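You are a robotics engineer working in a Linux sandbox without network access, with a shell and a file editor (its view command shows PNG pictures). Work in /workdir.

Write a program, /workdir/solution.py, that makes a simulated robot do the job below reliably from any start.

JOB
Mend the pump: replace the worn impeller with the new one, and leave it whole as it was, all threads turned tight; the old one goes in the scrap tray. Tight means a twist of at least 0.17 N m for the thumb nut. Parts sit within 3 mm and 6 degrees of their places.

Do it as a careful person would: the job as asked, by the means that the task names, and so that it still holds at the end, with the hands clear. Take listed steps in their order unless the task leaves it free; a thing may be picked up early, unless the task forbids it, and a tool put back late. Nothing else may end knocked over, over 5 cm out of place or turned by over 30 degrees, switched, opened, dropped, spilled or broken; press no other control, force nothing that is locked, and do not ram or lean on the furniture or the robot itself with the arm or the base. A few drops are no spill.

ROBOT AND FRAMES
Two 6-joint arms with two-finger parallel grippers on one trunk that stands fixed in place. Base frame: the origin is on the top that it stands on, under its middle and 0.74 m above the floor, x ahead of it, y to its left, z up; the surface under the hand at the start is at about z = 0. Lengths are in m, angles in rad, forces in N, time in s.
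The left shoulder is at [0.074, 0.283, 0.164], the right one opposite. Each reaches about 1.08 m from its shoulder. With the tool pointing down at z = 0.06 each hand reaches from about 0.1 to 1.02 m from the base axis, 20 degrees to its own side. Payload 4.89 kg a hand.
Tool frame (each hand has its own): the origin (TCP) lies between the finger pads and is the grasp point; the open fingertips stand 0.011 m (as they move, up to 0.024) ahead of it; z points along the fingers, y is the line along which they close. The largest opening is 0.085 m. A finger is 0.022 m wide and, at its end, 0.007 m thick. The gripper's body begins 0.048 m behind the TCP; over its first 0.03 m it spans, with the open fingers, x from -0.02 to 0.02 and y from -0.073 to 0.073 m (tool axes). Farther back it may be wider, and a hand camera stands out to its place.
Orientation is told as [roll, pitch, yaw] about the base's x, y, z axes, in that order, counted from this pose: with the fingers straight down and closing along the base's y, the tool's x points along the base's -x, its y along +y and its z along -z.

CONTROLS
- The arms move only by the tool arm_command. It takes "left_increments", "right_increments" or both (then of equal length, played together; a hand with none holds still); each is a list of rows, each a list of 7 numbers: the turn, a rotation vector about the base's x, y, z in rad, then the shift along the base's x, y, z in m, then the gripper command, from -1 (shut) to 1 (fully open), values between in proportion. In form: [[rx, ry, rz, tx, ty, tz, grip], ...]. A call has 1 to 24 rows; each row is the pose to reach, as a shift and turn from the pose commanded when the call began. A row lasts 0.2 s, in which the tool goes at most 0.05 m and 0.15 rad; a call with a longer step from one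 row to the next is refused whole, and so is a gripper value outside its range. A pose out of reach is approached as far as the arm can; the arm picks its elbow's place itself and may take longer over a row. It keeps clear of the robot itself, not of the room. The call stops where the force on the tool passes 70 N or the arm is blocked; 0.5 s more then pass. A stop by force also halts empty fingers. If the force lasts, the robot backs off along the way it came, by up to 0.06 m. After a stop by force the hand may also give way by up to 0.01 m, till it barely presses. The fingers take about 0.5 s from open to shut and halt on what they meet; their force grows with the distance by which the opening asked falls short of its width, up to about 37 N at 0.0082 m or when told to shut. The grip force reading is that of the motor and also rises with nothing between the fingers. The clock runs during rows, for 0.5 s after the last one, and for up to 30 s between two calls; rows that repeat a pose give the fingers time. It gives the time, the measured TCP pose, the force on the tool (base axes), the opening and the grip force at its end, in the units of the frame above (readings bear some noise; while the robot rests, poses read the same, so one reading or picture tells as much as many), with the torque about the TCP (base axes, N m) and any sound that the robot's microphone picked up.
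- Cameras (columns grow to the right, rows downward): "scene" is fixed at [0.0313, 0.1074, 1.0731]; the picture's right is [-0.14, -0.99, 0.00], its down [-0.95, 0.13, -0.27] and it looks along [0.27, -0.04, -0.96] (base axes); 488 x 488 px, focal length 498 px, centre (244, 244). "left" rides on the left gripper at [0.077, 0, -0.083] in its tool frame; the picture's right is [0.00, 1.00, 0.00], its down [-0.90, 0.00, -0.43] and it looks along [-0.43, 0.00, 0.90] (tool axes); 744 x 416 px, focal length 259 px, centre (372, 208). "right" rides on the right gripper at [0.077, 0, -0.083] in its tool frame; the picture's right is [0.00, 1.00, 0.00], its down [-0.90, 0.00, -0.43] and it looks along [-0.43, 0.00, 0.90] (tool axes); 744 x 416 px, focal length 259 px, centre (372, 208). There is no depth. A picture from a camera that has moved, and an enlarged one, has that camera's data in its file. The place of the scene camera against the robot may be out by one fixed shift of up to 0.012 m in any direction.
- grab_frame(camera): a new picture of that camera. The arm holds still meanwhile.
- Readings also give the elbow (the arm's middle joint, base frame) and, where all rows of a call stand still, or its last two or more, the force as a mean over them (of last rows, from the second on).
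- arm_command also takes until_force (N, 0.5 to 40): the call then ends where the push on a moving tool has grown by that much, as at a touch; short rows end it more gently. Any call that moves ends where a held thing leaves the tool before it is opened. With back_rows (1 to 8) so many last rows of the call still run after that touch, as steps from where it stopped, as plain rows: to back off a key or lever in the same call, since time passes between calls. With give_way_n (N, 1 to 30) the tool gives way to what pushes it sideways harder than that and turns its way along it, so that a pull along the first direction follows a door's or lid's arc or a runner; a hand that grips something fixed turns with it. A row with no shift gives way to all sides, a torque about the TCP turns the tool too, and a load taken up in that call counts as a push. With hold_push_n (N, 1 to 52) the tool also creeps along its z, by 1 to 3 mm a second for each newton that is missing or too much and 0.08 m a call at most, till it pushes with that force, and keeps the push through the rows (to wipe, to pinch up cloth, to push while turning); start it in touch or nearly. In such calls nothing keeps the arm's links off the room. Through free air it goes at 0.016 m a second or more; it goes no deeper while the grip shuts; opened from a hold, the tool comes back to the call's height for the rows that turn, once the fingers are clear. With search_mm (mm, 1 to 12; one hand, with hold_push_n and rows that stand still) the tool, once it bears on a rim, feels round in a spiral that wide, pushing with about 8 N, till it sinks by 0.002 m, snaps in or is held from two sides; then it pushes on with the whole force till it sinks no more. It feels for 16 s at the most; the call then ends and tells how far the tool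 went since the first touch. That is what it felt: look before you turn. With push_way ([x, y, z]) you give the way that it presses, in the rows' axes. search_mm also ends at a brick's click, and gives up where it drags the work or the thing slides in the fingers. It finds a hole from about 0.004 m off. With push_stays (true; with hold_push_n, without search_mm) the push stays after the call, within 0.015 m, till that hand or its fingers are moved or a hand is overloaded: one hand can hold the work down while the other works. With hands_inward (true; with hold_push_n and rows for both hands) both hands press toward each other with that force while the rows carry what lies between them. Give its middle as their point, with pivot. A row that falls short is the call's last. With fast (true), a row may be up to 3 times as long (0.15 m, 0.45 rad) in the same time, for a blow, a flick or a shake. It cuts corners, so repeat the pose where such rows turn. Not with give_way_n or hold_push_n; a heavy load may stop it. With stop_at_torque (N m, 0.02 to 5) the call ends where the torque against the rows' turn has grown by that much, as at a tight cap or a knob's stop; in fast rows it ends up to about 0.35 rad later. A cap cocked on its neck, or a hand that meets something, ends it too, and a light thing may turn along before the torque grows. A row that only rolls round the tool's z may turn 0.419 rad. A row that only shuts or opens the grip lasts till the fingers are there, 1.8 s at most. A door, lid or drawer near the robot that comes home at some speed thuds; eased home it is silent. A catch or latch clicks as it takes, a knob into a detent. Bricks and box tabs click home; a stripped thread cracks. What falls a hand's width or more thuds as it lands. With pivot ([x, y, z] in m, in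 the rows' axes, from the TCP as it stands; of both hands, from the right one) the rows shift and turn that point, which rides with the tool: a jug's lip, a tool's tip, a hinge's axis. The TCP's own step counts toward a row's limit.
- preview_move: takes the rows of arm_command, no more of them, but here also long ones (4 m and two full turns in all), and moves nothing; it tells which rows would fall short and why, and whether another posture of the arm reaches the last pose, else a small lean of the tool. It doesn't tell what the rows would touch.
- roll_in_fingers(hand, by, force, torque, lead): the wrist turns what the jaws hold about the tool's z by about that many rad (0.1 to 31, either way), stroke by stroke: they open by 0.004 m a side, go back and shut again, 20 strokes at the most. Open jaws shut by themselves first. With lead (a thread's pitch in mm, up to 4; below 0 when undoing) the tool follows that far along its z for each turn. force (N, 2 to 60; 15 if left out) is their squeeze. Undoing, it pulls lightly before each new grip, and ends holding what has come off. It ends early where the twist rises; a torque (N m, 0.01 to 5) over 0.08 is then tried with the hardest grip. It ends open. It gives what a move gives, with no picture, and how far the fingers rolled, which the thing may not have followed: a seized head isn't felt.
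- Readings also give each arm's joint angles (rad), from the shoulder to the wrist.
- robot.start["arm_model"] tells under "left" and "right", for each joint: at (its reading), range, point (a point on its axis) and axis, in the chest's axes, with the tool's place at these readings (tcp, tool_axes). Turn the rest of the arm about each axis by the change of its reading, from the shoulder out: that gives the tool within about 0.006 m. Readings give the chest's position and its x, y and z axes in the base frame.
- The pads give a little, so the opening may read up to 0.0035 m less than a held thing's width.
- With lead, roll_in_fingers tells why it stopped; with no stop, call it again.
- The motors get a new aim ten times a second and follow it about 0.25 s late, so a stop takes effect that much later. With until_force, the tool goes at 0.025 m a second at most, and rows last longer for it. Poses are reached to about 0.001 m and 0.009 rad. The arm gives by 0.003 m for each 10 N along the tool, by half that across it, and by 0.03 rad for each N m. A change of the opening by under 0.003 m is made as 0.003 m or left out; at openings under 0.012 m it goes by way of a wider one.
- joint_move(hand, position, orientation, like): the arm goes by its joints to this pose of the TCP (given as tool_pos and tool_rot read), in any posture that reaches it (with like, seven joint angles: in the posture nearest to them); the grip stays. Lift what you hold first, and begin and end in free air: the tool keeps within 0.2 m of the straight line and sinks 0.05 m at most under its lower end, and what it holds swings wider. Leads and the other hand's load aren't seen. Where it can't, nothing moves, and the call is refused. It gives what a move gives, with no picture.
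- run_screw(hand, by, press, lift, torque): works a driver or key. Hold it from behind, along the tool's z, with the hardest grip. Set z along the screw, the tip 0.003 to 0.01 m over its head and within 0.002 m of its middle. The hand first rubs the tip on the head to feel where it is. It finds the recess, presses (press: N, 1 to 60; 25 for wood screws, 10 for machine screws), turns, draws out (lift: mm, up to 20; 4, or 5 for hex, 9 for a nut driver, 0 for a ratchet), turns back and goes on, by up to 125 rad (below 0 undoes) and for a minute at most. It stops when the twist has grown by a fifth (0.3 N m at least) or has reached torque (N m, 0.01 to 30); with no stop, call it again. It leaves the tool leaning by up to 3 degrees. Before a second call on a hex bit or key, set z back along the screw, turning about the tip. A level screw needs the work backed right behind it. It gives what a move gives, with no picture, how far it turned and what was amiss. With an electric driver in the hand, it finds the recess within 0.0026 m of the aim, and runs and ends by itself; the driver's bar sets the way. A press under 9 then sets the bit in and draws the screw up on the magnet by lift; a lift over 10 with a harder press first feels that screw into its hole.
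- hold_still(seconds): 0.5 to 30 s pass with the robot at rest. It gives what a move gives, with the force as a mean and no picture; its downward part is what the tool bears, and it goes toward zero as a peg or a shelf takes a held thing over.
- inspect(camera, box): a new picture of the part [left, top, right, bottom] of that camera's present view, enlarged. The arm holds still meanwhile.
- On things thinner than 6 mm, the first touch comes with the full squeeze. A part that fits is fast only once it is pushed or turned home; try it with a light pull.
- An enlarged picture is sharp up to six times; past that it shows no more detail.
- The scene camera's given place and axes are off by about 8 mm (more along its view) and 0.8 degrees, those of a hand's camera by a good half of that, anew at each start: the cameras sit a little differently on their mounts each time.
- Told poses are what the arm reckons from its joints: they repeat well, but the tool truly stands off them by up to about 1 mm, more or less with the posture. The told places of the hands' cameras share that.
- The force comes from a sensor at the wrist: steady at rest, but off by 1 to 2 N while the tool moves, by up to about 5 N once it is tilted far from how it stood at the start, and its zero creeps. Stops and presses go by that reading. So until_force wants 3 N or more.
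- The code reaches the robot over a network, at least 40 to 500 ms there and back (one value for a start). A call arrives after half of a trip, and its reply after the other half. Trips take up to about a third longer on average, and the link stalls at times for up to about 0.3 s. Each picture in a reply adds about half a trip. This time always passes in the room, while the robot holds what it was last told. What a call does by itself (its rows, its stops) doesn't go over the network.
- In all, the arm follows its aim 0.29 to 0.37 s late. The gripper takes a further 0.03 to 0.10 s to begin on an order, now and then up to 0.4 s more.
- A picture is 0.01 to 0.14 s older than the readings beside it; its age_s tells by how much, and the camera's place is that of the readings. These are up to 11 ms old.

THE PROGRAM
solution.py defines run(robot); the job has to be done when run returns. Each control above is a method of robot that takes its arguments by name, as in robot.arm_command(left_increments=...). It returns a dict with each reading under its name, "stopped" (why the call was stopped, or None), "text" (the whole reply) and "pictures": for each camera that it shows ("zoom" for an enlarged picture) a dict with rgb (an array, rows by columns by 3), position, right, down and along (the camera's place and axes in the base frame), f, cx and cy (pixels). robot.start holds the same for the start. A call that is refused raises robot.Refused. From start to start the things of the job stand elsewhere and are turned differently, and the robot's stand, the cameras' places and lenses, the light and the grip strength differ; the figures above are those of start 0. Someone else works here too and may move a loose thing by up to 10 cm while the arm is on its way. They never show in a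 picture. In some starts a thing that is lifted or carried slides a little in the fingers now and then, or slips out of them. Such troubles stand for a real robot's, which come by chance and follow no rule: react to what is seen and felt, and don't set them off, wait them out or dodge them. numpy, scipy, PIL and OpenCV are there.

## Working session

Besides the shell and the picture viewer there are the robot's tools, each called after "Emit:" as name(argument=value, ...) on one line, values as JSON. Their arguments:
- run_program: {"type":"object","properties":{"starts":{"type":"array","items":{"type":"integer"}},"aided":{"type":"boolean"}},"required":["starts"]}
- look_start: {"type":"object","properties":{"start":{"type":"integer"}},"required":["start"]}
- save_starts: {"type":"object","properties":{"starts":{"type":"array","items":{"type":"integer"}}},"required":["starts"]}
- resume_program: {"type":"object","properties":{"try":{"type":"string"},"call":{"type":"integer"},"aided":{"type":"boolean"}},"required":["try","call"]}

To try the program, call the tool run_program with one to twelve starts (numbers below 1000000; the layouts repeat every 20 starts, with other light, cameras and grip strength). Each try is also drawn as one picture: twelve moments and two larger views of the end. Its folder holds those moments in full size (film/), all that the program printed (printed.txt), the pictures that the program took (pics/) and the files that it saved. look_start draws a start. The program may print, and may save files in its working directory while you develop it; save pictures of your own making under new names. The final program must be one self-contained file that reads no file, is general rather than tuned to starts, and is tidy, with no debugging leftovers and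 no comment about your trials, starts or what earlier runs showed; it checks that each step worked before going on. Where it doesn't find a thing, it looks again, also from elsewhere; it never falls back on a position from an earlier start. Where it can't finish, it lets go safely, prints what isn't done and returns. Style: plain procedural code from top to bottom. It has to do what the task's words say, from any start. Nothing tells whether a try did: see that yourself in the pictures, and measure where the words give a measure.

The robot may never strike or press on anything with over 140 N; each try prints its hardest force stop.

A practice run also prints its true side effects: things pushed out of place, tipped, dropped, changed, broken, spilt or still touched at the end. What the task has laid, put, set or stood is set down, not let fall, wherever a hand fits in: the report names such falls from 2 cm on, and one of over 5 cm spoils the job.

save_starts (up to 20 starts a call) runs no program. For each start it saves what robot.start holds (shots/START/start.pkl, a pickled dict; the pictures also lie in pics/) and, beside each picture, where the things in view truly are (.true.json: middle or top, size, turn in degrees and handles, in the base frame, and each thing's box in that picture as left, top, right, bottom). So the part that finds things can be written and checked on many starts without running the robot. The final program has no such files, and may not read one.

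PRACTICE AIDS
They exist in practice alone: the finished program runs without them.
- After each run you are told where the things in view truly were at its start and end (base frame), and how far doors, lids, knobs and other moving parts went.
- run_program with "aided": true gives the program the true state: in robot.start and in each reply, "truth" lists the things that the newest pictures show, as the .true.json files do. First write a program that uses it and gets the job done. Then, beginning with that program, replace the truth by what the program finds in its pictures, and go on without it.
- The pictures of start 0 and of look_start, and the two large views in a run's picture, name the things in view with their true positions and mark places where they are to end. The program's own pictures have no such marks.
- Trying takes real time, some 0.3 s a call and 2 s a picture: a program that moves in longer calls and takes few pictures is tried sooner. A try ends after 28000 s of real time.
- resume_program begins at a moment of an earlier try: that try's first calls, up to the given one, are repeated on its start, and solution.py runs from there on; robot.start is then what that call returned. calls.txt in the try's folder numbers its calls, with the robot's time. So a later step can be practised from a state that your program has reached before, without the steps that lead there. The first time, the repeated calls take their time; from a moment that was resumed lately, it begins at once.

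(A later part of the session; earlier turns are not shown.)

```bash
cd /workdir/dev; wc -l *.py; cat p1_motion.py
```

```text
    29 aid.py
   113 base.py
    15 build.py
    21 e1.py
    17 e2.py
    18 e3.py
    14 e4.py
    13 e5.py
    21 e6.py
    32 eA.py
    17 eB.py
    24 eC.py
   105 eD.py
    48 eE.py
    63 eF.py
     4 eG.py
    16 eH.py
     9 ed.py
    17 ex.py
    16 mont.py
   172 motion.py
    45 off.py
   388 p1_motion.py
   210 p2_vision.py
   163 p3_parts.py
    94 p3b_lying.py
   457 p4_handling.py
   494 p5_job.py
   108 p9_dev.py
    19 t1.py
     9 t10.py
    32 t11.py
    13 t12.py
    18 t13.py
    11 t14.py
    18 t15.py
    22 t16.py
    18 t17.py
    16 t18.py
    17 t19.py
    21 t2.py
    15 t20.py
    31 t21.py
     9 t22.py
     8 t23.py
    16 t24.py
    17 t25.py
     4 t26.py
    23 t27.py
    30 t28.py
    18 t29.py
     8 t3.py
    10 t30.py
    11 t31.py
     7 t32.py
     7 t33.py
    11 t34.py
    22 t35.py
    15 t36.py
     7 t4.py
    12 t5.py
    13 t6.py
    24 t7.py
    19 t8.py
    24 t9.py
     1 x1.py
    81 x2.py
    34 x3.py
    21 x4.py
    22 x5.py
  3477 total
"""Mend the pump: strip it down, swap the impeller and build it up again."""
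from itertools import product
from types import SimpleNamespace

import cv2
import numpy as np
from scipy import ndimage, optimize
from scipy.spatial.distance import cdist
from scipy.spatial.transform import Rotation

SIDE = {"left": 1, "right": -1}
OTHER = {"left": "right", "right": "left"}
UP = np.array([0.0, 0.0, 1.0])
STILL = np.zeros(3)
FINGERS_DOWN = Rotation.from_rotvec([0.0, np.pi, 0.0])
FINGER_LENGTH = 0.024
OPEN = 0.085
TRAVEL_Z = 0.38
CARRY_Z = 0.2
TWIST_LIMIT = 2.8
PATIENCE = 5000

state = SimpleNamespace()


class Trouble(Exception):
    """A step did not work."""


class OutOfReach(Trouble):
    """A hand did not get where it was sent."""


# ---------------------------------------------------------------- poses
# A pose is (point, yaw, lean): the tool points down, turned by yaw, and is then tipped by the rotation
# vector lean. Its twist is its yaw counted from where the last wrist joint is centred.

def wrap(angle, period=2 * np.pi):
    return (angle + period / 2) % period - period / 2


def heading(angle):
    return np.array([np.cos(angle), np.sin(angle)])


def bearing(vector):
    return np.arctan2(vector[1], vector[0])


def distance(a, b):
    return np.hypot(a[0] - b[0], a[1] - b[1])


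def at(xy, z):
    return np.array([xy[0], xy[1], z])


def upright(xy, z, yaw):
    return at(xy, z), yaw, STILL


def raised(pose, z):
    return at(pose[0], z), pose[1], pose[2]


def drawn_back(pose, by):
    return pose[0] - by * attitude(*pose[1:]).apply(UP), pose[1], pose[2]


def aloft(hand, pose, z):
    """The pose at height z over a pose, drawn in towards the arm's base where the arm is too short for that."""
    wrist = drawn_back(raised(pose, z), 0.242)[0] - at(arm_base(hand), 0.164)
    excess = np.hypot(*wrist[:2]) - np.hypot(np.sqrt(0.8 ** 2 - wrist[2] ** 2) + 0.0997, 0.1333)
    return at(pose[0][:2] - max(excess, 0.0) * heading(bearing(wrist)), z), pose[1], pose[2]


def way_in(hand, pose):
    """The poses through which the hand comes down to a pose, at last along its own axis."""
    start = drawn_back(pose, 0.16)
    return [aloft(hand, start, TRAVEL_Z), start, drawn_back(pose, 0.03)]


def attitude(yaw, lean):
    return Rotation.from_rotvec(lean) * Rotation.from_rotvec(UP * yaw) * FINGERS_DOWN


def lean_towards(direction):
    """The rotation vector that tips the vertical onto direction."""
    axis = np.cross(UP, direction)
    return axis * np.arctan2(np.linalg.norm(axis), direction[2]) / max(np.linalg.norm(axis), 1e-9)


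def yaw_and_lean(rotation):
    lean = lean_towards(rotation.apply(-UP))
    return bearing((Rotation.from_rotvec(-lean) * rotation).apply([-1.0, 0.0, 0.0])), lean


def arm_base(hand):
    return np.array([0.06, 0.42 * SIDE[hand]])


def neutral_yaw(hand, point):
    reach = point[:2] - arm_base(hand)
    return bearing(reach) + SIDE[hand] * np.arcsin(min(1.0, 0.1333 / np.linalg.norm(reach)))


def nearest_yaw(hand, point, yaw, period=2 * np.pi):
    """The equivalent of yaw that twists the wrist least."""
    return neutral_yaw(hand, point) + np.clip(wrap(yaw - neutral_yaw(hand, point), period), -TWIST_LIMIT, TWIST_LIMIT)


def as_pose(hand, point, tool):
    """The pose that gives the tool this rotation and twists the wrist least."""
    yaw, lean = yaw_and_lean(tool)
    neutral = neutral_yaw(hand, point - 0.242 * tool.apply(UP))
    return point, neutral + wrap(yaw - neutral), lean


def reading(hand, name):
    return state.reply[hand + "_" + name]


def position(hand):
    return np.array(reading(hand, "tool_pos"))


def orientation(hand):
    return Rotation.from_euler("xyz", reading(hand, "tool_rot")) * FINGERS_DOWN


def pose_of(hand):
    yaw, lean = yaw_and_lean(orientation(hand))
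    joints = reading(hand, "joint angles")
    rough = SIDE[hand] * (joints[6] - joints[0])
    return position(hand), rough + wrap(yaw - rough), lean


def tool_yaw(hand):
    return pose_of(hand)[1]


def twist(hand):
    return tool_yaw(hand) - neutral_yaw(hand, position(hand))


def upward_force(hand):
    return reading(hand, "wrist_force")[2]


def turning_torque(hand):
    return reading(hand, "torque")[2]


# ---------------------------------------------------------------- moves

def rows(hand, steps):
    return {hand + "_increments": [[*map(float, turn), *map(float, by), state.grip[hand]] for turn, by in steps]}


def send(hand, steps, **options):
    """Play (turn, shift) steps, counted from the pose last commanded; tell why the arm stopped, if it did."""
    state.reply = state.robot.arm_command(**rows(hand, steps), **options)
    stopped = state.reply["stopped"]
    for holder, part in state.load.items():
        if part and (holder == hand and "left the tool" in str(stopped) or reading(holder, "opening") < part.gripped / 2 - 0.001):
            state.load[holder], part.place, part.xy = None, "astray", position(holder)[:2]
            raise Trouble("the %s slipped out of the fingers" % part.name)
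    return stopped


def steps_to(hand, poses):
    steps = []
    for point, yaw, lean in poses:
        turn = (attitude(yaw, lean) * orientation(hand).inv()).as_rotvec()
        if abs(yaw - tool_yaw(hand) - turn[2]) > np.pi:
            turn *= 1 - 2 * np.pi / np.linalg.norm(turn)
        steps.append((turn, point - position(hand)))
    return steps


def arc(hand, start, end, count=None):
    """Poses from start to end along an arc round the arm's base; rows apart unless a count is given."""
    first, last = [np.array([distance(point, arm_base(hand)), bearing(point[:2] - arm_base(hand)), point[2], yaw, *lean])
                   for point, yaw, lean in (start, end)]
    change = last - first
    length = np.linalg.norm(change[:3] * [1, max(first[0], last[0]), 1])
    count = count or int(max(length / 0.045, np.linalg.norm(change[3:]) / 0.13)) + 1
    return [(at(arm_base(hand) + way[0] * heading(way[1]), way[2]), way[3], way[4:])
            for way in np.linspace(first, last, count + 1)[1:]]


def move(hand, pose):
    """Go to a pose through free air; a hand that doesn't get there goes back."""
    start = pose_of(hand)
    if np.linalg.norm(position(hand) - pose[0]) < 0.002 and abs(pose[1] - tool_yaw(hand)) > 0.3:
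        roll(hand, pose[1] - tool_yaw(hand))
    for _ in range(6):
        poses = arc(hand, pose_of(hand), pose)
        stopped = send(hand, steps_to(hand, poses[:24]))
        if stopped:
            raise Trouble(stopped)
        if len(poses) <= 24:
            break
    if np.linalg.norm(position(hand) - pose[0]) > 0.012 or abs(tool_yaw(hand) - pose[1]) > 0.1:
        send(hand, steps_to(hand, arc(hand, pose_of(hand), start)[:24]))
        raise OutOfReach("the %s hand fell short of %s" % (hand, np.round(pose[0], 3)))


def swing(hand, pose):
    """Try to move to a pose; tell whether the hand got there."""
    try:
        move(hand, pose)
    except OutOfReach:
        return False
    return True


def settle(hand, pose):
    """Go to a pose and take out what error is left."""
    for _ in range(4):
        move(hand, pose)
        if distance(position(hand), pose[0]) < 0.00025:
            break


def shift(hand, by, step=0.02, **options):
    count = int(np.clip(np.ceil(np.linalg.norm(by) / step), 1, 24))
    return send(hand, [(STILL, by * k / count) for k in range(1, count + 1)], **options)


def roll(hand, angle, rise=0.0, step=0.4, **options):
    count = int(np.clip(np.ceil(abs(angle) / step), 1, 24))
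    return send(hand, [(UP * angle * k / count, UP * rise * k / count) for k in range(1, count + 1)], **options)


def feel_to(hand, point, force=4.0):
    """Creep to a point till something is felt; tell how far short the hand ended."""
    way = point - position(hand)
    shift(hand, way, step=0.003, until_force=force)
    return (point - position(hand)) @ way / np.linalg.norm(way)


def touch_down(hand, lowest, force=4.0):
    """Sink till something is felt, to lowest at the most; give the height reached."""
    feel_to(hand, at(position(hand), lowest), force)
    return position(hand)[2]


def jaws(hand, width):
    state.grip[hand] = float(np.clip(width / 0.0425 - 1, -1, 1))
    send(hand, [(STILL, STILL)])
    return reading(hand, "opening")


def rise(hand, z=TRAVEL_Z):
    """Go straight up; where the other arm is in the way, edge away from it first."""
    for _ in range(4):
        if position(hand)[2] > z - 0.01 or swing(hand, aloft(hand, pose_of(hand), z)):
            return
        away = heading(bearing(position(hand)[:2] - arm_base(OTHER[hand])))
        shift(hand, 0.03 * at(away, 0.5), until_force=4)
    raise Trouble("the %s hand could not be raised" % hand)


def travel(hand, pose):
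    """Try to go to above a pose. A load is carried just over the pump's height where that way is free."""
    z = TRAVEL_Z
    if state.load[hand]:
        low = CARRY_Z + state.load[hand].hold
        start, end = aloft(hand, pose_of(hand), max(low, position(hand)[2])), aloft(hand, pose, low)
        if min(room(hand, way, pump=False) for way in arc(hand, start, end, 12)) > 0.01 and can_go(hand, start, end):
            z = low
    rise(hand, z)
    return swing(hand, aloft(hand, pose, z))


def rest_pose(hand):
    corner = np.array([0.45, 0.52 * SIDE[hand]])
    return upright(corner, 0.5, neutral_yaw(hand, corner))


def rest(hand):
    """Bring a hand to rest; by its joints where the plain way is barred or the wrist has flipped over."""
    point, yaw, _ = rest_pose(hand)
    there = np.linalg.norm(position(hand) - point) < 0.02
    if not there:
        rise(hand)
        there = swing(hand, rest_pose(hand))
    if not there or reading(hand, "joint angles")[5] < 0:
        note("by joints", hand) #DEV
        state.reply = state.robot.joint_move(hand=hand, position=point.tolist(), orientation=[0.0, 0.0, float(yaw)],
                                             like=list(state.robot.start[hand + "_joint angles"]))


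def clear_hands():
    """Bring both hands to rest, first the one that has a free way."""
    for hand in SIDE:
        rise(hand)
    for hand in sorted(SIDE, key=lambda hand: not can_go(hand, rest_pose(hand))):
        rest(hand)


# ---------------------------------------------------------------- keeping clear
# Arms and obstacles are both modelled as balls: rows of (x, y, z, radius).

HAND_BALLS = np.array([[0, 0.03, -0.055, 0.03], [0, -0.03, -0.055, 0.03],
                       [0.08, 0.012, -0.095, 0.035], [0.08, -0.012, -0.095, 0.035]])


def rod(start, end, radius, count=12):
    return np.linspace([*start, radius], [*end, radius], count)


def arm_balls(hand, pose):
    """The arm from the shoulder to the hand camera."""
    point, turn = pose[0], attitude(*pose[1:])
    along = turn.apply(UP)
    wrist = point - 0.242 * along
    swing = neutral_yaw(hand, wrist)
    ahead, inward = at(heading(swing), 0.0), at(heading(swing - SIDE[hand] * np.pi / 2), 0.0)
    link = np.cross(inward, along) * SIDE[hand]
    bend = wrist - 0.0997 * link / np.linalg.norm(link)
    shoulder, knuckle = at(arm_base(hand), 0.164), bend - 0.1333 * inward
    span = np.linalg.norm(knuckle - shoulder)
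    raised = np.arctan2(knuckle[2] - shoulder[2], (knuckle - shoulder) @ ahead)
    raised += np.arccos(min(1.0, (0.425 ** 2 + span ** 2 - 0.3922 ** 2) / (2 * 0.425 * span)))
    elbow = shoulder + 0.425 * (ahead * np.cos(raised) + UP * np.sin(raised))
    return np.vstack([rod(shoulder + 0.137 * inward, elbow + 0.137 * inward, 0.055), rod(elbow, knuckle, 0.045),
                      rod(knuckle, bend, 0.045, 4), rod(bend, wrist, 0.045, 4), rod(wrist, point - 0.09 * along, 0.045, 5),
                      np.c_[point + turn.apply(HAND_BALLS[:, :3]), HAND_BALLS[:, 3]]])


def gap(balls, others):
    return (cdist(balls[:, :3], others[:, :3]) - balls[:, 3:] - others[:, 3]).min()


def obstacles(pump=True):
    """The leaflet, the robot's post, the strainer where it is put aside, and the pump."""
    balls = []
    for foot in (0, 4):
        for k in np.linspace(0, 1, 14):
            balls.append(rod(*(state.leaflet[foot:foot + 2] * (1 - k) + state.leaflet[2:4] * k), 0.006, 18))
    balls.append(rod(UP * 0.02, UP * 0.6, 0.015, 30))
    if state.strainer.place == "aside":
        balls.append(rod(at(state.strainer.xy, 0.02), at(state.strainer.xy, 0.03), 0.06, 2))
    if pump:
        balls.append(rod(at(state.pump.xy, 0.03), at(state.pump.xy, 0.125), 0.06, 4))
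    return np.vstack(balls)


def room(hand, pose, pump=True):
    """How far the arm at a pose is from the nearest obstacle. Its load counts too, but may come to the pump."""
    space, part = gap(arm_balls(hand, pose), obstacles(pump)), state.load[hand]
    if part:
        space = min(space, gap(np.array([[*drawn_back(pose, part.half - part.hold)[0], 0.8 * part.size]]), obstacles(False)))
    return space


def can_go(hand, *poses):
    """Whether the arm can get through these poses one after another without meeting the robot itself."""
    other_arm = arm_balls(OTHER[hand], pose_of(OTHER[hand]))[:12]
    if any(gap(arm_balls(hand, pose), other_arm) < 0 for pose in poses[-2:]):
        return False
    path = [pose_of(hand)]
    for pose in poses:
        path += arc(hand, path[-1], pose, min(6, 24 // len(poses)))
    return "would fall short" not in state.robot.preview_move(**rows(hand, steps_to(hand, path[1:])))["text"]


def can_reach(hand, pose):
    """Whether the arm can travel to above a pose and come down onto it."""
    return can_go(hand, aloft(hand, pose_of(hand), max(position(hand)[2], TRAVEL_Z)), way_in(hand, pose)[0], pose)


def is_free(hand, pose):
    """Whether the hand can swing from where it is to a pose without coming near anything."""
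    return min(room(hand, way) for way in arc(hand, pose_of(hand), pose, 10)) > 0.005 and can_go(hand, pose)


def approach(hand, pose):
    """Bring the hand to a pose, by a free swing if it is near and else from above; tell whether it got there."""
    above = position(hand)[2] - pose[0][2]
    near = above > -0.02 and distance(position(hand), pose[0]) < (0.25 if above < 0.08 else 0.1)
    if room(hand, pose) < 0.005:
        return False
    if near and is_free(hand, pose):
        return swing(hand, pose)
    return can_reach(hand, pose) and travel(hand, pose) and swing(hand, pose)
```

```bash
cd /workdir/dev; cat p4_handling.py
```

```text
# ---------------------------------------------------------------- looking for things

STATIONS = [(hand, np.array([x, y * SIDE[hand]])) for x, y in ((0.42, 0.2), (0.62, 0.1), (0.25, 0.2)) for hand in SIDE]


def strain(hand, xy):
    """How badly a place suits a hand: best is half a metre from its arm's base and well away from the other's."""
    return abs(distance(xy, arm_base(hand)) - 0.5) + 3 * max(0.35 - distance(xy, arm_base(OTHER[hand])), 0.0)


def hands_by_reach(xy):
    return sorted(SIDE, key=lambda hand: strain(hand, xy))


def look_round(hand, spot, z):
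    """Wide pictures to three sides from above a spot."""
    rest(OTHER[hand])
    rise(hand, z)
    poses = [aloft(hand, upright(spot, z, neutral_yaw(hand, spot) + turn), z) for turn in (-2.1, 0.0, 2.1)]
    return [photo(hand) for pose in poses if can_go(hand, pose) and swing(hand, pose)]


def survey():
    """Look over the table, from more places if need be, till the pump, the tray and the new impeller are found."""
    for hand in SIDE:
        rise(hand, 0.5)
    for hand in sorted(SIDE, key=lambda hand: -position(hand)[1] * SIDE[hand]):
        rest(hand)
    views = []
    for pair in range(0, len(STATIONS), 2):
        for hand, spot in STATIONS[pair:pair + 2]:
            views += look_round(hand, spot, 0.52)
        rest(hand)
        views.append(photo("scene"))
        places = read_table(views)
        if all(place is not None for place in places):
            return places
    raise Trouble("the pump, the tray or the new impeller was not found")


def stand_off(hand):
    """How far the hand keeps beside what it looks at, to see past its load."""
    return 0.09 if state.load[hand] else 0.0


def find(hand, guess, yaw, pattern, size, others=(), z=TRAVEL_Z):
    """Look from above for a thing that may have been moved, from other sides too; give its xy, or None."""
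    rest(OTHER[hand])
    for turn in (0.0, 2.1, -2.1, 1.05, -1.05):
        look = nearest_yaw(hand, guess, yaw + turn)
        pose = aloft(hand, upright(guess[:2] + stand_off(hand) * heading(look), 0.0, look), TRAVEL_Z if turn else z)
        if approach(hand, pose):
            for reach in (0.02, 0.13):
                middle = locate(close_up(hand, guess, size + reach), pattern, guess, reach, others)
                if middle is not None and np.abs(middle - guess).max() < reach - 0.002:
                    return middle[:2]
    return None


def pinpoint(hand, guess, z, yaw, read, size):
    """Look at a thing from opposite sides; give where the lines of sight cross and its heading, or None."""
    views, sightings = [], []
    for count, eighths in enumerate((0, 4, 2, 6, 1, 5, 3, 7)):
        look = nearest_yaw(hand, guess, yaw + eighths * np.pi / 4)
        if approach(hand, upright(guess[:2] + 0.8 * stand_off(hand) * heading(look), z, look)):
            view = close_up(hand, guess, size + 0.01)
            sighting = read(view, guess)
            if sighting is not None:
                views.append(view)
                sightings.append(sighting)
        if count % 2 and len(views) >= 2:
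            points, axes = zip(*sightings)
            note("pinpoint", crossing(views, points), np.degrees(axes)) #DEV
            return crossing(views, points), np.angle(np.exp(2j * np.array(axes)).sum()) / 2
    return None


def find_pump(hand, yaw):
    pattern, z = (STRAINER_RIM, RIM_Z) if state.strainer.place == "pump" else (FLANGE, FLANGE_Z)
    for _ in range(4):
        before = state.pump.xy
        found = find(hand, at(before, z), yaw, pattern, 0.075)
        if found is None:
            break
        state.pump.xy = found
        if distance(before, found) < 0.02:
            return
    raise Trouble("the pump was not found")


def measure_pump(hand, read, level, yaw):
    """Measure the pump's middle and heading exactly, by what lies on it at that level."""
    load = state.load[hand]
    rest(OTHER[hand])
    for attempt in range(3):
        if attempt or not load:
            find_pump(hand, yaw)
        found = pinpoint(hand, at(state.pump.xy, level), CARRY_Z + (load.hold if load else 0.025), yaw, read, 0.052)
        if found is not None and abs(found[0][2] - level) < 0.003:
            state.pump.xy = found[0][:2]
            state.pump.heading += wrap(found[1] - state.pump.heading, np.pi)
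            note("pump", state.pump.xy, np.degrees(state.pump.heading)) #DEV
            return
    raise Trouble("the pump could not be measured")


def stud(side):
    return state.pump.xy + side * STUD_RADIUS * heading(state.pump.heading)


def views_from(hand, stations, half):
    """Pictures of the pump's top from stations given as (twist, step ahead, step aside, height)."""
    views = []
    for turn, ahead, aside, z in stations:
        yaw = neutral_yaw(hand, state.pump.xy) + turn
        if approach(hand, upright(state.pump.xy + ahead * heading(yaw) + aside * heading(yaw + np.pi / 2), z, yaw)):
            views.append(close_up(hand, at(state.pump.xy, NUT_TOP), half))
    return views


def inspect_pump(hand):
    """Measure the closed pump from all round: its middle, and its heading by the spout."""
    jaws(hand, OPEN)
    for start in (-2.36, -2.7, -2.0):
        find_pump(hand, neutral_yaw(hand, state.pump.xy) + start)
        guess = at(state.pump.xy, RIM_Z)
        views = views_from(hand, [(start + k * np.pi / 2, 0, 0, 0.26) for k in range(4)], 0.11)
        points = [locate(view, STRAINER_RIM, guess, 0.025) for view in views]
        if len(points) == 4 and all(point is not None for point in points):
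            middle, = fit_mount(hand, [(view, 0, project(view, point)) for view, point in zip(views, points)], [guess])
            spout = locate_spout(views, middle)
            if spout is not None:
                state.pump.xy, state.pump.heading = middle[:2], spout - np.pi / 2
                note("pump", state.pump.xy, np.degrees(state.pump.heading)) #DEV
                return
    raise Trouble("the pump's spout was not found")


def calibrate(hand):
    """Correct a hand's camera on the two nuts, whose height is known."""
    stations = np.array([(-2.4, 0, 0, 0.29), (-1.2, -0.04, 0.03, 0.29), (0, 0, -0.04, 0.29), (1.2, 0.04, 0, 0.29),
                         (2.4, 0, 0.03, 0.29), (2.4, 0, 0, 0.22), (1.2, 0.02, 0.03, 0.22), (0, 0, 0, 0.22),
                         (-1.2, 0, -0.02, 0.22), (-2.4, 0.02, 0, 0.22)])
    jaws(hand, OPEN)
    for turn in (0.0, 0.3, -0.3):
        find_pump(hand, neutral_yaw(hand, state.pump.xy) + stations[0, 0])
        marks, sightings = [at(stud(side), NUT_TOP) for side in (1, -1)], []
        for view in views_from(hand, stations + [turn, 0, 0, 0], 0.075):
            points = [locate(view, NUT_FACE, mark, 0.018) for mark in marks]
            sightings += [(view, k, project(view, point)) for k, point in enumerate(points) if point is not None]
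        if len(sightings) >= 10:
            first, second = fit_mount(hand, sightings, marks)
            if abs(distance(first, second) - 2 * STUD_RADIUS) < 0.0015:
                state.pump.xy, state.pump.heading = (first + second)[:2] / 2, bearing(first - second)
                note("pump", state.pump.xy, np.degrees(state.pump.heading), distance(first, second)) #DEV
                return
    raise Trouble("the nuts were not found")


def examine(part, guess):
    """Look at a place from four sides; give how the part lies there, or None."""
    for hand, height in product(hands_by_reach(guess), (0.09, 0.16, 0.25)):
        z = max(guess[2] + height, 0.24 if distance(guess, state.pump.xy) < 0.22 else 0.0)
        yaws = neutral_yaw(hand, guess) + np.linspace(-2.36, 2.36, 13)
        poses = [upright(guess[:2] - (0.01 + 0.55 * (z - guess[2])) * heading(yaw), z, yaw) for yaw in yaws]
        poses = [pose for pose in poses if room(hand, pose) > 0.01]
        if len(poses) < 4:
            continue
        poses = [poses[k] for k in np.linspace(0, len(poses) - 1, 4).round().astype(int)]
        rest(OTHER[hand])
        jaws(hand, OPEN)
        rise(hand)
        views = [close_up(hand, guess, part.size + 0.025) for pose in poses if approach(hand, pose)]
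        if len(views) >= 2:
            return fit_shape(views, part, guess)
    return None


def search(part):
    """Look for a part from above where it was last, then from elsewhere; give how it lies."""
    twins = [at(other.xy, other.foot + other.half) for other in state.parts if other.name == part.name and other is not part]
    views, ruled_out = [], list(twins)
    for hand, spot in [(hands_by_reach(part.xy)[0], part.xy)] + STATIONS:
        jaws(hand, OPEN)
        views += look_round(hand, spot, 0.45)
        hide_leaflet(views)
        for _ in range(2 if len(views) > 1 else 0):
            guess = likeliest_place(views, part, ruled_out)
            if guess is None:
                break
            lie = examine(part, guess)
            if lie is not None and all(np.linalg.norm(middle_of(part, *lie) - twin) > 0.012 for twin in twins):
                return lie
            ruled_out.append(guess)
    raise Trouble("the %s was not found" % part.name)


# ---------------------------------------------------------------- taking and putting

def grasp(part, foot, turn, by_handle, yaw, cocked):
    """The TCP and rotation of a tool on a part's handle or underside, turned by yaw and cocked about its jaws' line."""
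    aside, level = (0.0, part.hold - FINGER_LENGTH) if by_handle else part.underside[:2]
    frame = turn * Rotation.from_rotvec(UP * yaw)
    tool = frame * Rotation.from_rotvec([0.0, np.pi * by_handle + cocked, 0.0])
    past = 0.007 * abs(np.sin(cocked))
    level += (1 if by_handle else -1) * (0.011 * abs(np.sin(cocked)) + past * np.cos(cocked))
    return foot + frame.apply([0.0, aside, level]) + (past - FINGER_LENGTH) * tool.apply(UP), tool


def standing_pose(hand, part, foot, yaw):
    """The pose in which a hand stands its load upright."""
    return as_pose(hand, *grasp(part, foot, Rotation.identity(), True, yaw, part.cocked))


def holds(hand, width):
    return abs(reading(hand, "opening") - width) < 0.003


def grip(hand, width, pose):
    """Come in along the tool's axis and shut the jaws; tell whether they hold something of that width."""
    jaws(hand, width + 0.013)
    settle(hand, drawn_back(pose, 0.03))
    if feel_to(hand, pose[0]) > 0.003:
        return False
    settle(hand, pose)
    jaws(hand, 0.0)
    note("grip", position(hand), reading(hand, "opening")) #DEV
    return holds(hand, width)


def load_with(hand, part):
    state.load[hand], part.place, part.gripped = part, "hand", reading(hand, "opening")


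def lift(hand, part, cocked=0.0, square=True):
    """Draw a gripped part up gently; tell whether it came."""
    load_with(hand, part)
    part.in_hand, part.cocked, part.square = part.heading - tool_yaw(hand), cocked, square
    return feel_to(hand, position(hand) + 0.025 * UP, 10) < 0.004


def let_go(hand, place="astray"):
    """Open the jaws a little and draw back; a load is left in that place."""
    part, state.load[hand] = state.load[hand], None
    if part:
        part.place, part.heading = place, tool_yaw(hand) + part.in_hand
        part.xy = drawn_back(pose_of(hand), -FINGER_LENGTH)[0][:2]
    if state.grip[hand] == -1:
        jaws(hand, reading(hand, "opening") + 0.013)
    shift(hand, -0.045 * orientation(hand).apply(UP))


def choose_grip(point, yaw, period, hands=SIDE):
    """A hand, and a yaw a whole number of periods from the given one, for coming down onto a point; or None.

    Grips are preferred with which the wrist can go on to turn the given yaw into the pump's heading."""
    for margin, hand in product((0.025, 0.005), [hand for hand in hands_by_reach(point) if hand in hands]):
        neutral = neutral_yaw(hand, point)
        turns = wrap(yaw + np.arange(0, 2 * np.pi - 0.01, period) - neutral)
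        later = wrap(neutral + turns - yaw + state.pump.heading - neutral_yaw(hand, state.pump.xy))
        for turn in turns[np.argsort(np.abs(np.abs(turns) - np.pi / 2) + 2 * (np.abs(later) > 2.4))]:
            pose = upright(point, point[2], neutral + turn)
            if abs(turn) <= TWIST_LIMIT and room(hand, pose) > margin:
                rest(OTHER[hand])
                if can_reach(hand, pose):
                    return hand, pose[1]
    return None


def pick_up(part):
    """Take a part from where it was put aside; give the hand that holds it, or None."""
    others = [other.xy for other in state.parts if other.place == "aside" and other is not part]
    choice = choose_grip(at(part.xy, part.hold), part.heading, part.period)
    if choice is not None:
        hand, yaw = choice
        jaws(hand, OPEN)
        before = part.xy
        found = find(hand, at(before, min(part.face, part.size)), yaw, part.pattern, part.size, others)
        near = found is not None and distance(before, found) < 0.02
        sighting = pinpoint(hand, at(found, part.face), part.hold + 0.045, yaw, part.read, part.size) if near else None
        if sighting is not None and abs(sighting[0][2] - part.face) < 0.003:
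            if part.symmetry:
                turned_by = wrap(sighting[1] - part.heading, part.symmetry)
                part.heading, yaw = part.heading + turned_by, nearest_yaw(hand, before, yaw + turned_by)
            if grip(hand, part.width, upright(sighting[0], part.hold, yaw)) and lift(hand, part):
                return hand
            let_go(hand)
    part.place = "astray"
    return None


def free_spots(hand, part):
    """Places on the bare mat where a part can stand and be taken again, the best first."""
    spots = table_sheet(0.0)[::4, ::4, :2].reshape(-1, 2)
    from_pump, reach, from_other_arm, from_post = cdist([state.pump.xy, arm_base(hand), arm_base(OTHER[hand]), (0, 0)], spots)
    spare = [ndimage.distance_transform_edt(state.bare)[::4, ::4].ravel() * TABLE_CELL - 0.058,
             from_pump - 0.145 - part.size, reach - 0.27, 0.8 - reach, from_other_arm - 0.27, from_post - 0.16]
    for other in [other for other in state.parts if other.place == "aside"] + [state.tray]:
        spare.append(np.linalg.norm(spots - other.xy, axis=1) - (0.17 if "strainer" in (part.name, other.name) else 0.09))
    spare = np.min(spare, axis=0)
    cost = from_pump + 0.5 * np.abs(reach - 0.45) - 6 * np.minimum(spare, 0.035)
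    return spots[spare > 0][np.argsort(cost[spare > 0])]


def set_down(hand, pose, place):
    """Lower the load till it touches what lies under it at about that pose, and let it go."""
    if not (travel(hand, pose) and swing(hand, raised(pose, pose[0][2] + 0.024))):
        raise Trouble("the %s could not be brought to its place" % state.load[hand].name)
    if feel_to(hand, pose[0] - 0.024 * UP) < 0.002:
        raise Trouble("the %s met no ground" % state.load[hand].name)
    note("down", state.load[hand].name, position(hand)) #DEV
    let_go(hand, place)


def put_aside(hand):
    part, refused = state.load[hand], []
    rest(OTHER[hand])
    for xy in free_spots(hand, part):
        if len(refused) > 8:
            break
        if any(distance(xy, other) < 0.08 for other in refused):
            continue
        yaw = nearest_yaw(hand, xy, tool_yaw(hand), np.pi)
        pose = standing_pose(hand, part, at(xy, 0.0), yaw)
        poses = [upright(xy, part.hold, neutral_yaw(hand, xy) + turn) for turn in np.linspace(-2.4, 2.4, 7)]
        if min(room(hand, way) for way in [pose, drawn_back(pose, 0.045), *poses]) < 0.03:
            continue
        look = upright(xy + stand_off(hand) * heading(yaw), TRAVEL_Z, yaw)
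        if can_reach(hand, pose) and can_reach(hand, look) and travel(hand, look):
            if locate(photo(hand), BARE_MAT, at(xy, 0.0), 0.002) is not None:
                part.foot = 0.0
                return set_down(hand, pose, "aside")
        refused.append(xy)
    raise Trouble("there is no room for the %s" % part.name)


# ---------------------------------------------------------------- parts that have gone astray

def plan_grips(part, foot, turn):
    """Ways to take a part as it lies, as (hand, pose, by the handle, cocked); the plainest and roomiest first."""
    lowest = lowest_of(part, foot, turn)
    plans = []
    for by_handle, yaw, cocked in product((True, False), np.arange(0, 6.28, part.period), np.radians([0, 20, -20, 33, 45, 65, 90, -90])):
        point, tool = grasp(part, foot, turn, by_handle, yaw, cocked)
        wide = 0.013 + (part.width if by_handle else part.underside[2]) / 2
        fingertips = point + tool.apply(list(product((-0.011, 0.011), (-wide, wide), [FINGER_LENGTH - 0.002])))
        leaning = np.arccos(np.clip(-tool.apply(UP)[2], -1, 1))
        if leaning > 0.65 or fingertips[:, 2].min() < lowest + 0.002 or abs(cocked) > 0.8 and part.underside[0] and not by_handle:
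            continue
        passes = 0 if by_handle and abs(cocked) < 0.8 else 1 + by_handle
        for hand in SIDE:
            pose = as_pose(hand, point, tool)
            space = min(room(hand, way) for way in [pose, *way_in(hand, pose)])
            cost = passes + 0.6 * abs(cocked) + 0.3 * (cocked < 0) + 0.3 * leaning - 20 * min(space, 0.03)
            if space > 0:
                plans.append((cost + strain(hand, point) + state.luck.uniform(0, 0.2 * part.misses),
                              hand, pose, by_handle, cocked))
    return [plan[1:] for plan in sorted(plans, key=lambda plan: plan[0])]


def meetings(giver, part, by_handle, cocked):
    """Poses (giver's, taker's) in which both hands lean alike and hold a part by its two ends."""
    held = grasp(part, STILL, Rotation.identity(), by_handle, 0.0, cocked)[1]
    spots = ((0.5, 0.0, 0.3), (0.5, 0.0, 0.42), (0.6, 0.0, 0.48))
    for spot, side, yaw in product(spots, SIDE[giver] * np.radians([120, 60, 135, 45]), (np.pi, 0.0)):
        tool = attitude(side + np.pi * (cocked >= 0), np.cross(UP, at(heading(side), 0.0)) * (np.pi - abs(cocked)) / 2)
        yield (as_pose(giver, *grasp(part, np.array(spot), tool * held.inv(), by_handle, 0.0, cocked)),
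               as_pose(OTHER[giver], *grasp(part, np.array(spot), tool * held.inv(), not by_handle, yaw, 0.0)))


def pass_over(giver, part, by_handle, cocked):
    """Let the other hand take a part by its free end."""
    taker = OTHER[giver]
    rest(taker)
    rise(giver)
    for offer, pose in meetings(giver, part, by_handle, cocked):
        start = drawn_back(pose, 0.1)
        if not (min(room(giver, offer), room(taker, pose)) > 0.03 and is_free(giver, offer) and swing(giver, offer)):
            continue
        if not (is_free(taker, start) and can_go(taker, start, pose) and swing(taker, start)):
            continue
        if grip(taker, part.underside[2] if by_handle else part.width, pose):
            state.load[giver] = None
            load_with(taker, part)
            let_go(giver)
            swing(giver, drawn_back(offer, 0.1))
            rest(giver)
            return rest(taker)
        let_go(taker)
        rest(taker)
        break
    raise Trouble("the %s could not be passed to the other hand" % part.name)


def come_over(part, foot, turn):
    """Bring a hand to above the best grip in reach on a part that lies so; give that plan, or None."""
    for hand, pose, by_handle, cocked in plan_grips(part, foot, turn)[:80]:
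        rest(OTHER[hand])
        if can_reach(hand, pose) and travel(hand, way_in(hand, pose)[0]) and swing(hand, way_in(hand, pose)[1]):
            note("gather", part.name, hand, pose, by_handle, cocked) #DEV
            return hand, pose, by_handle, cocked
    return None


def fetch_out(part, ground):
    """Grip a part anyhow where it can't be taken properly, with the fingertips just over the ground, and lay it aside."""
    note("fetch out", part.name, ground) #DEV
    plan = come_over(part, at(part.xy, ground + 0.003 + FINGER_LENGTH - part.hold), Rotation.from_rotvec(UP * part.heading))
    if plan is not None:
        hand, pose, _, cocked = plan
        widest = min(1.4 * part.size, 0.07)
        grip(hand, widest, pose)
        if 0.004 < reading(hand, "opening") < widest and lift(hand, part, cocked, False):
            put_aside(hand)
        else:
            let_go(hand)
    part.place, part.misses, part.doubt = "astray", part.misses + 1, STILL


def gather(part):
    """Find a part wherever and however it lies and get its handle into a hand; give that hand, or None."""
    foot, turn = search(part)
    axis, middle, length = turn.apply(UP), middle_of(part, foot, turn), turn.apply([1.0, 0.0, 0.0])
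    part.xy, part.heading = middle[:2], bearing(length)
    if part.name != "nut" and axis[2] > 0.9 and np.linalg.norm(middle - at(state.pump.xy, part.seat + part.half)) < 0.007:
        part.place = "pump"
        return None
    if abs(axis[2]) > 0.988:
        axis = np.sign(axis[2]) * UP
    across = np.cross(axis, length if part.name == "cover" or abs(axis[2]) == 1 else -UP)
    across /= np.linalg.norm(across)
    square = Rotation.from_matrix(np.c_[np.cross(across, axis), across, axis])
    plan = come_over(part, middle - part.half * axis, square) if part.misses % 3 < 2 else None
    if plan is None:
        return fetch_out(part, max(lowest_of(part, foot, turn), 0.0))
    hand, pose, by_handle, cocked = plan
    passed = not by_handle or abs(cocked) > 0.8
    if not (grip(hand, part.width if by_handle else part.underside[2], pose)
            and lift(hand, part, 0.0 if passed else cocked, axis[2] == 1 and cocked == 0)):
        part.misses, part.doubt = part.misses + 1, axis
        return let_go(hand)
    part.misses, part.doubt = 0, STILL
    while not by_handle or abs(cocked) > 0.8:
        pass_over(hand, part, by_handle, cocked)
        hand, by_handle, cocked = OTHER[hand], not by_handle, 0.0
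    return hand


def take(part):
    """Get a part's handle into a hand, wherever the part is; give that hand."""
    for _ in range(7):
        if state.reply["time_s"] > PATIENCE:
            break
        hand = {"pump": part.take_off, "aside": pick_up}.get(part.place, gather)(part)
        if hand:
            return hand
    raise Trouble("the %s could not be taken" % part.name)
```

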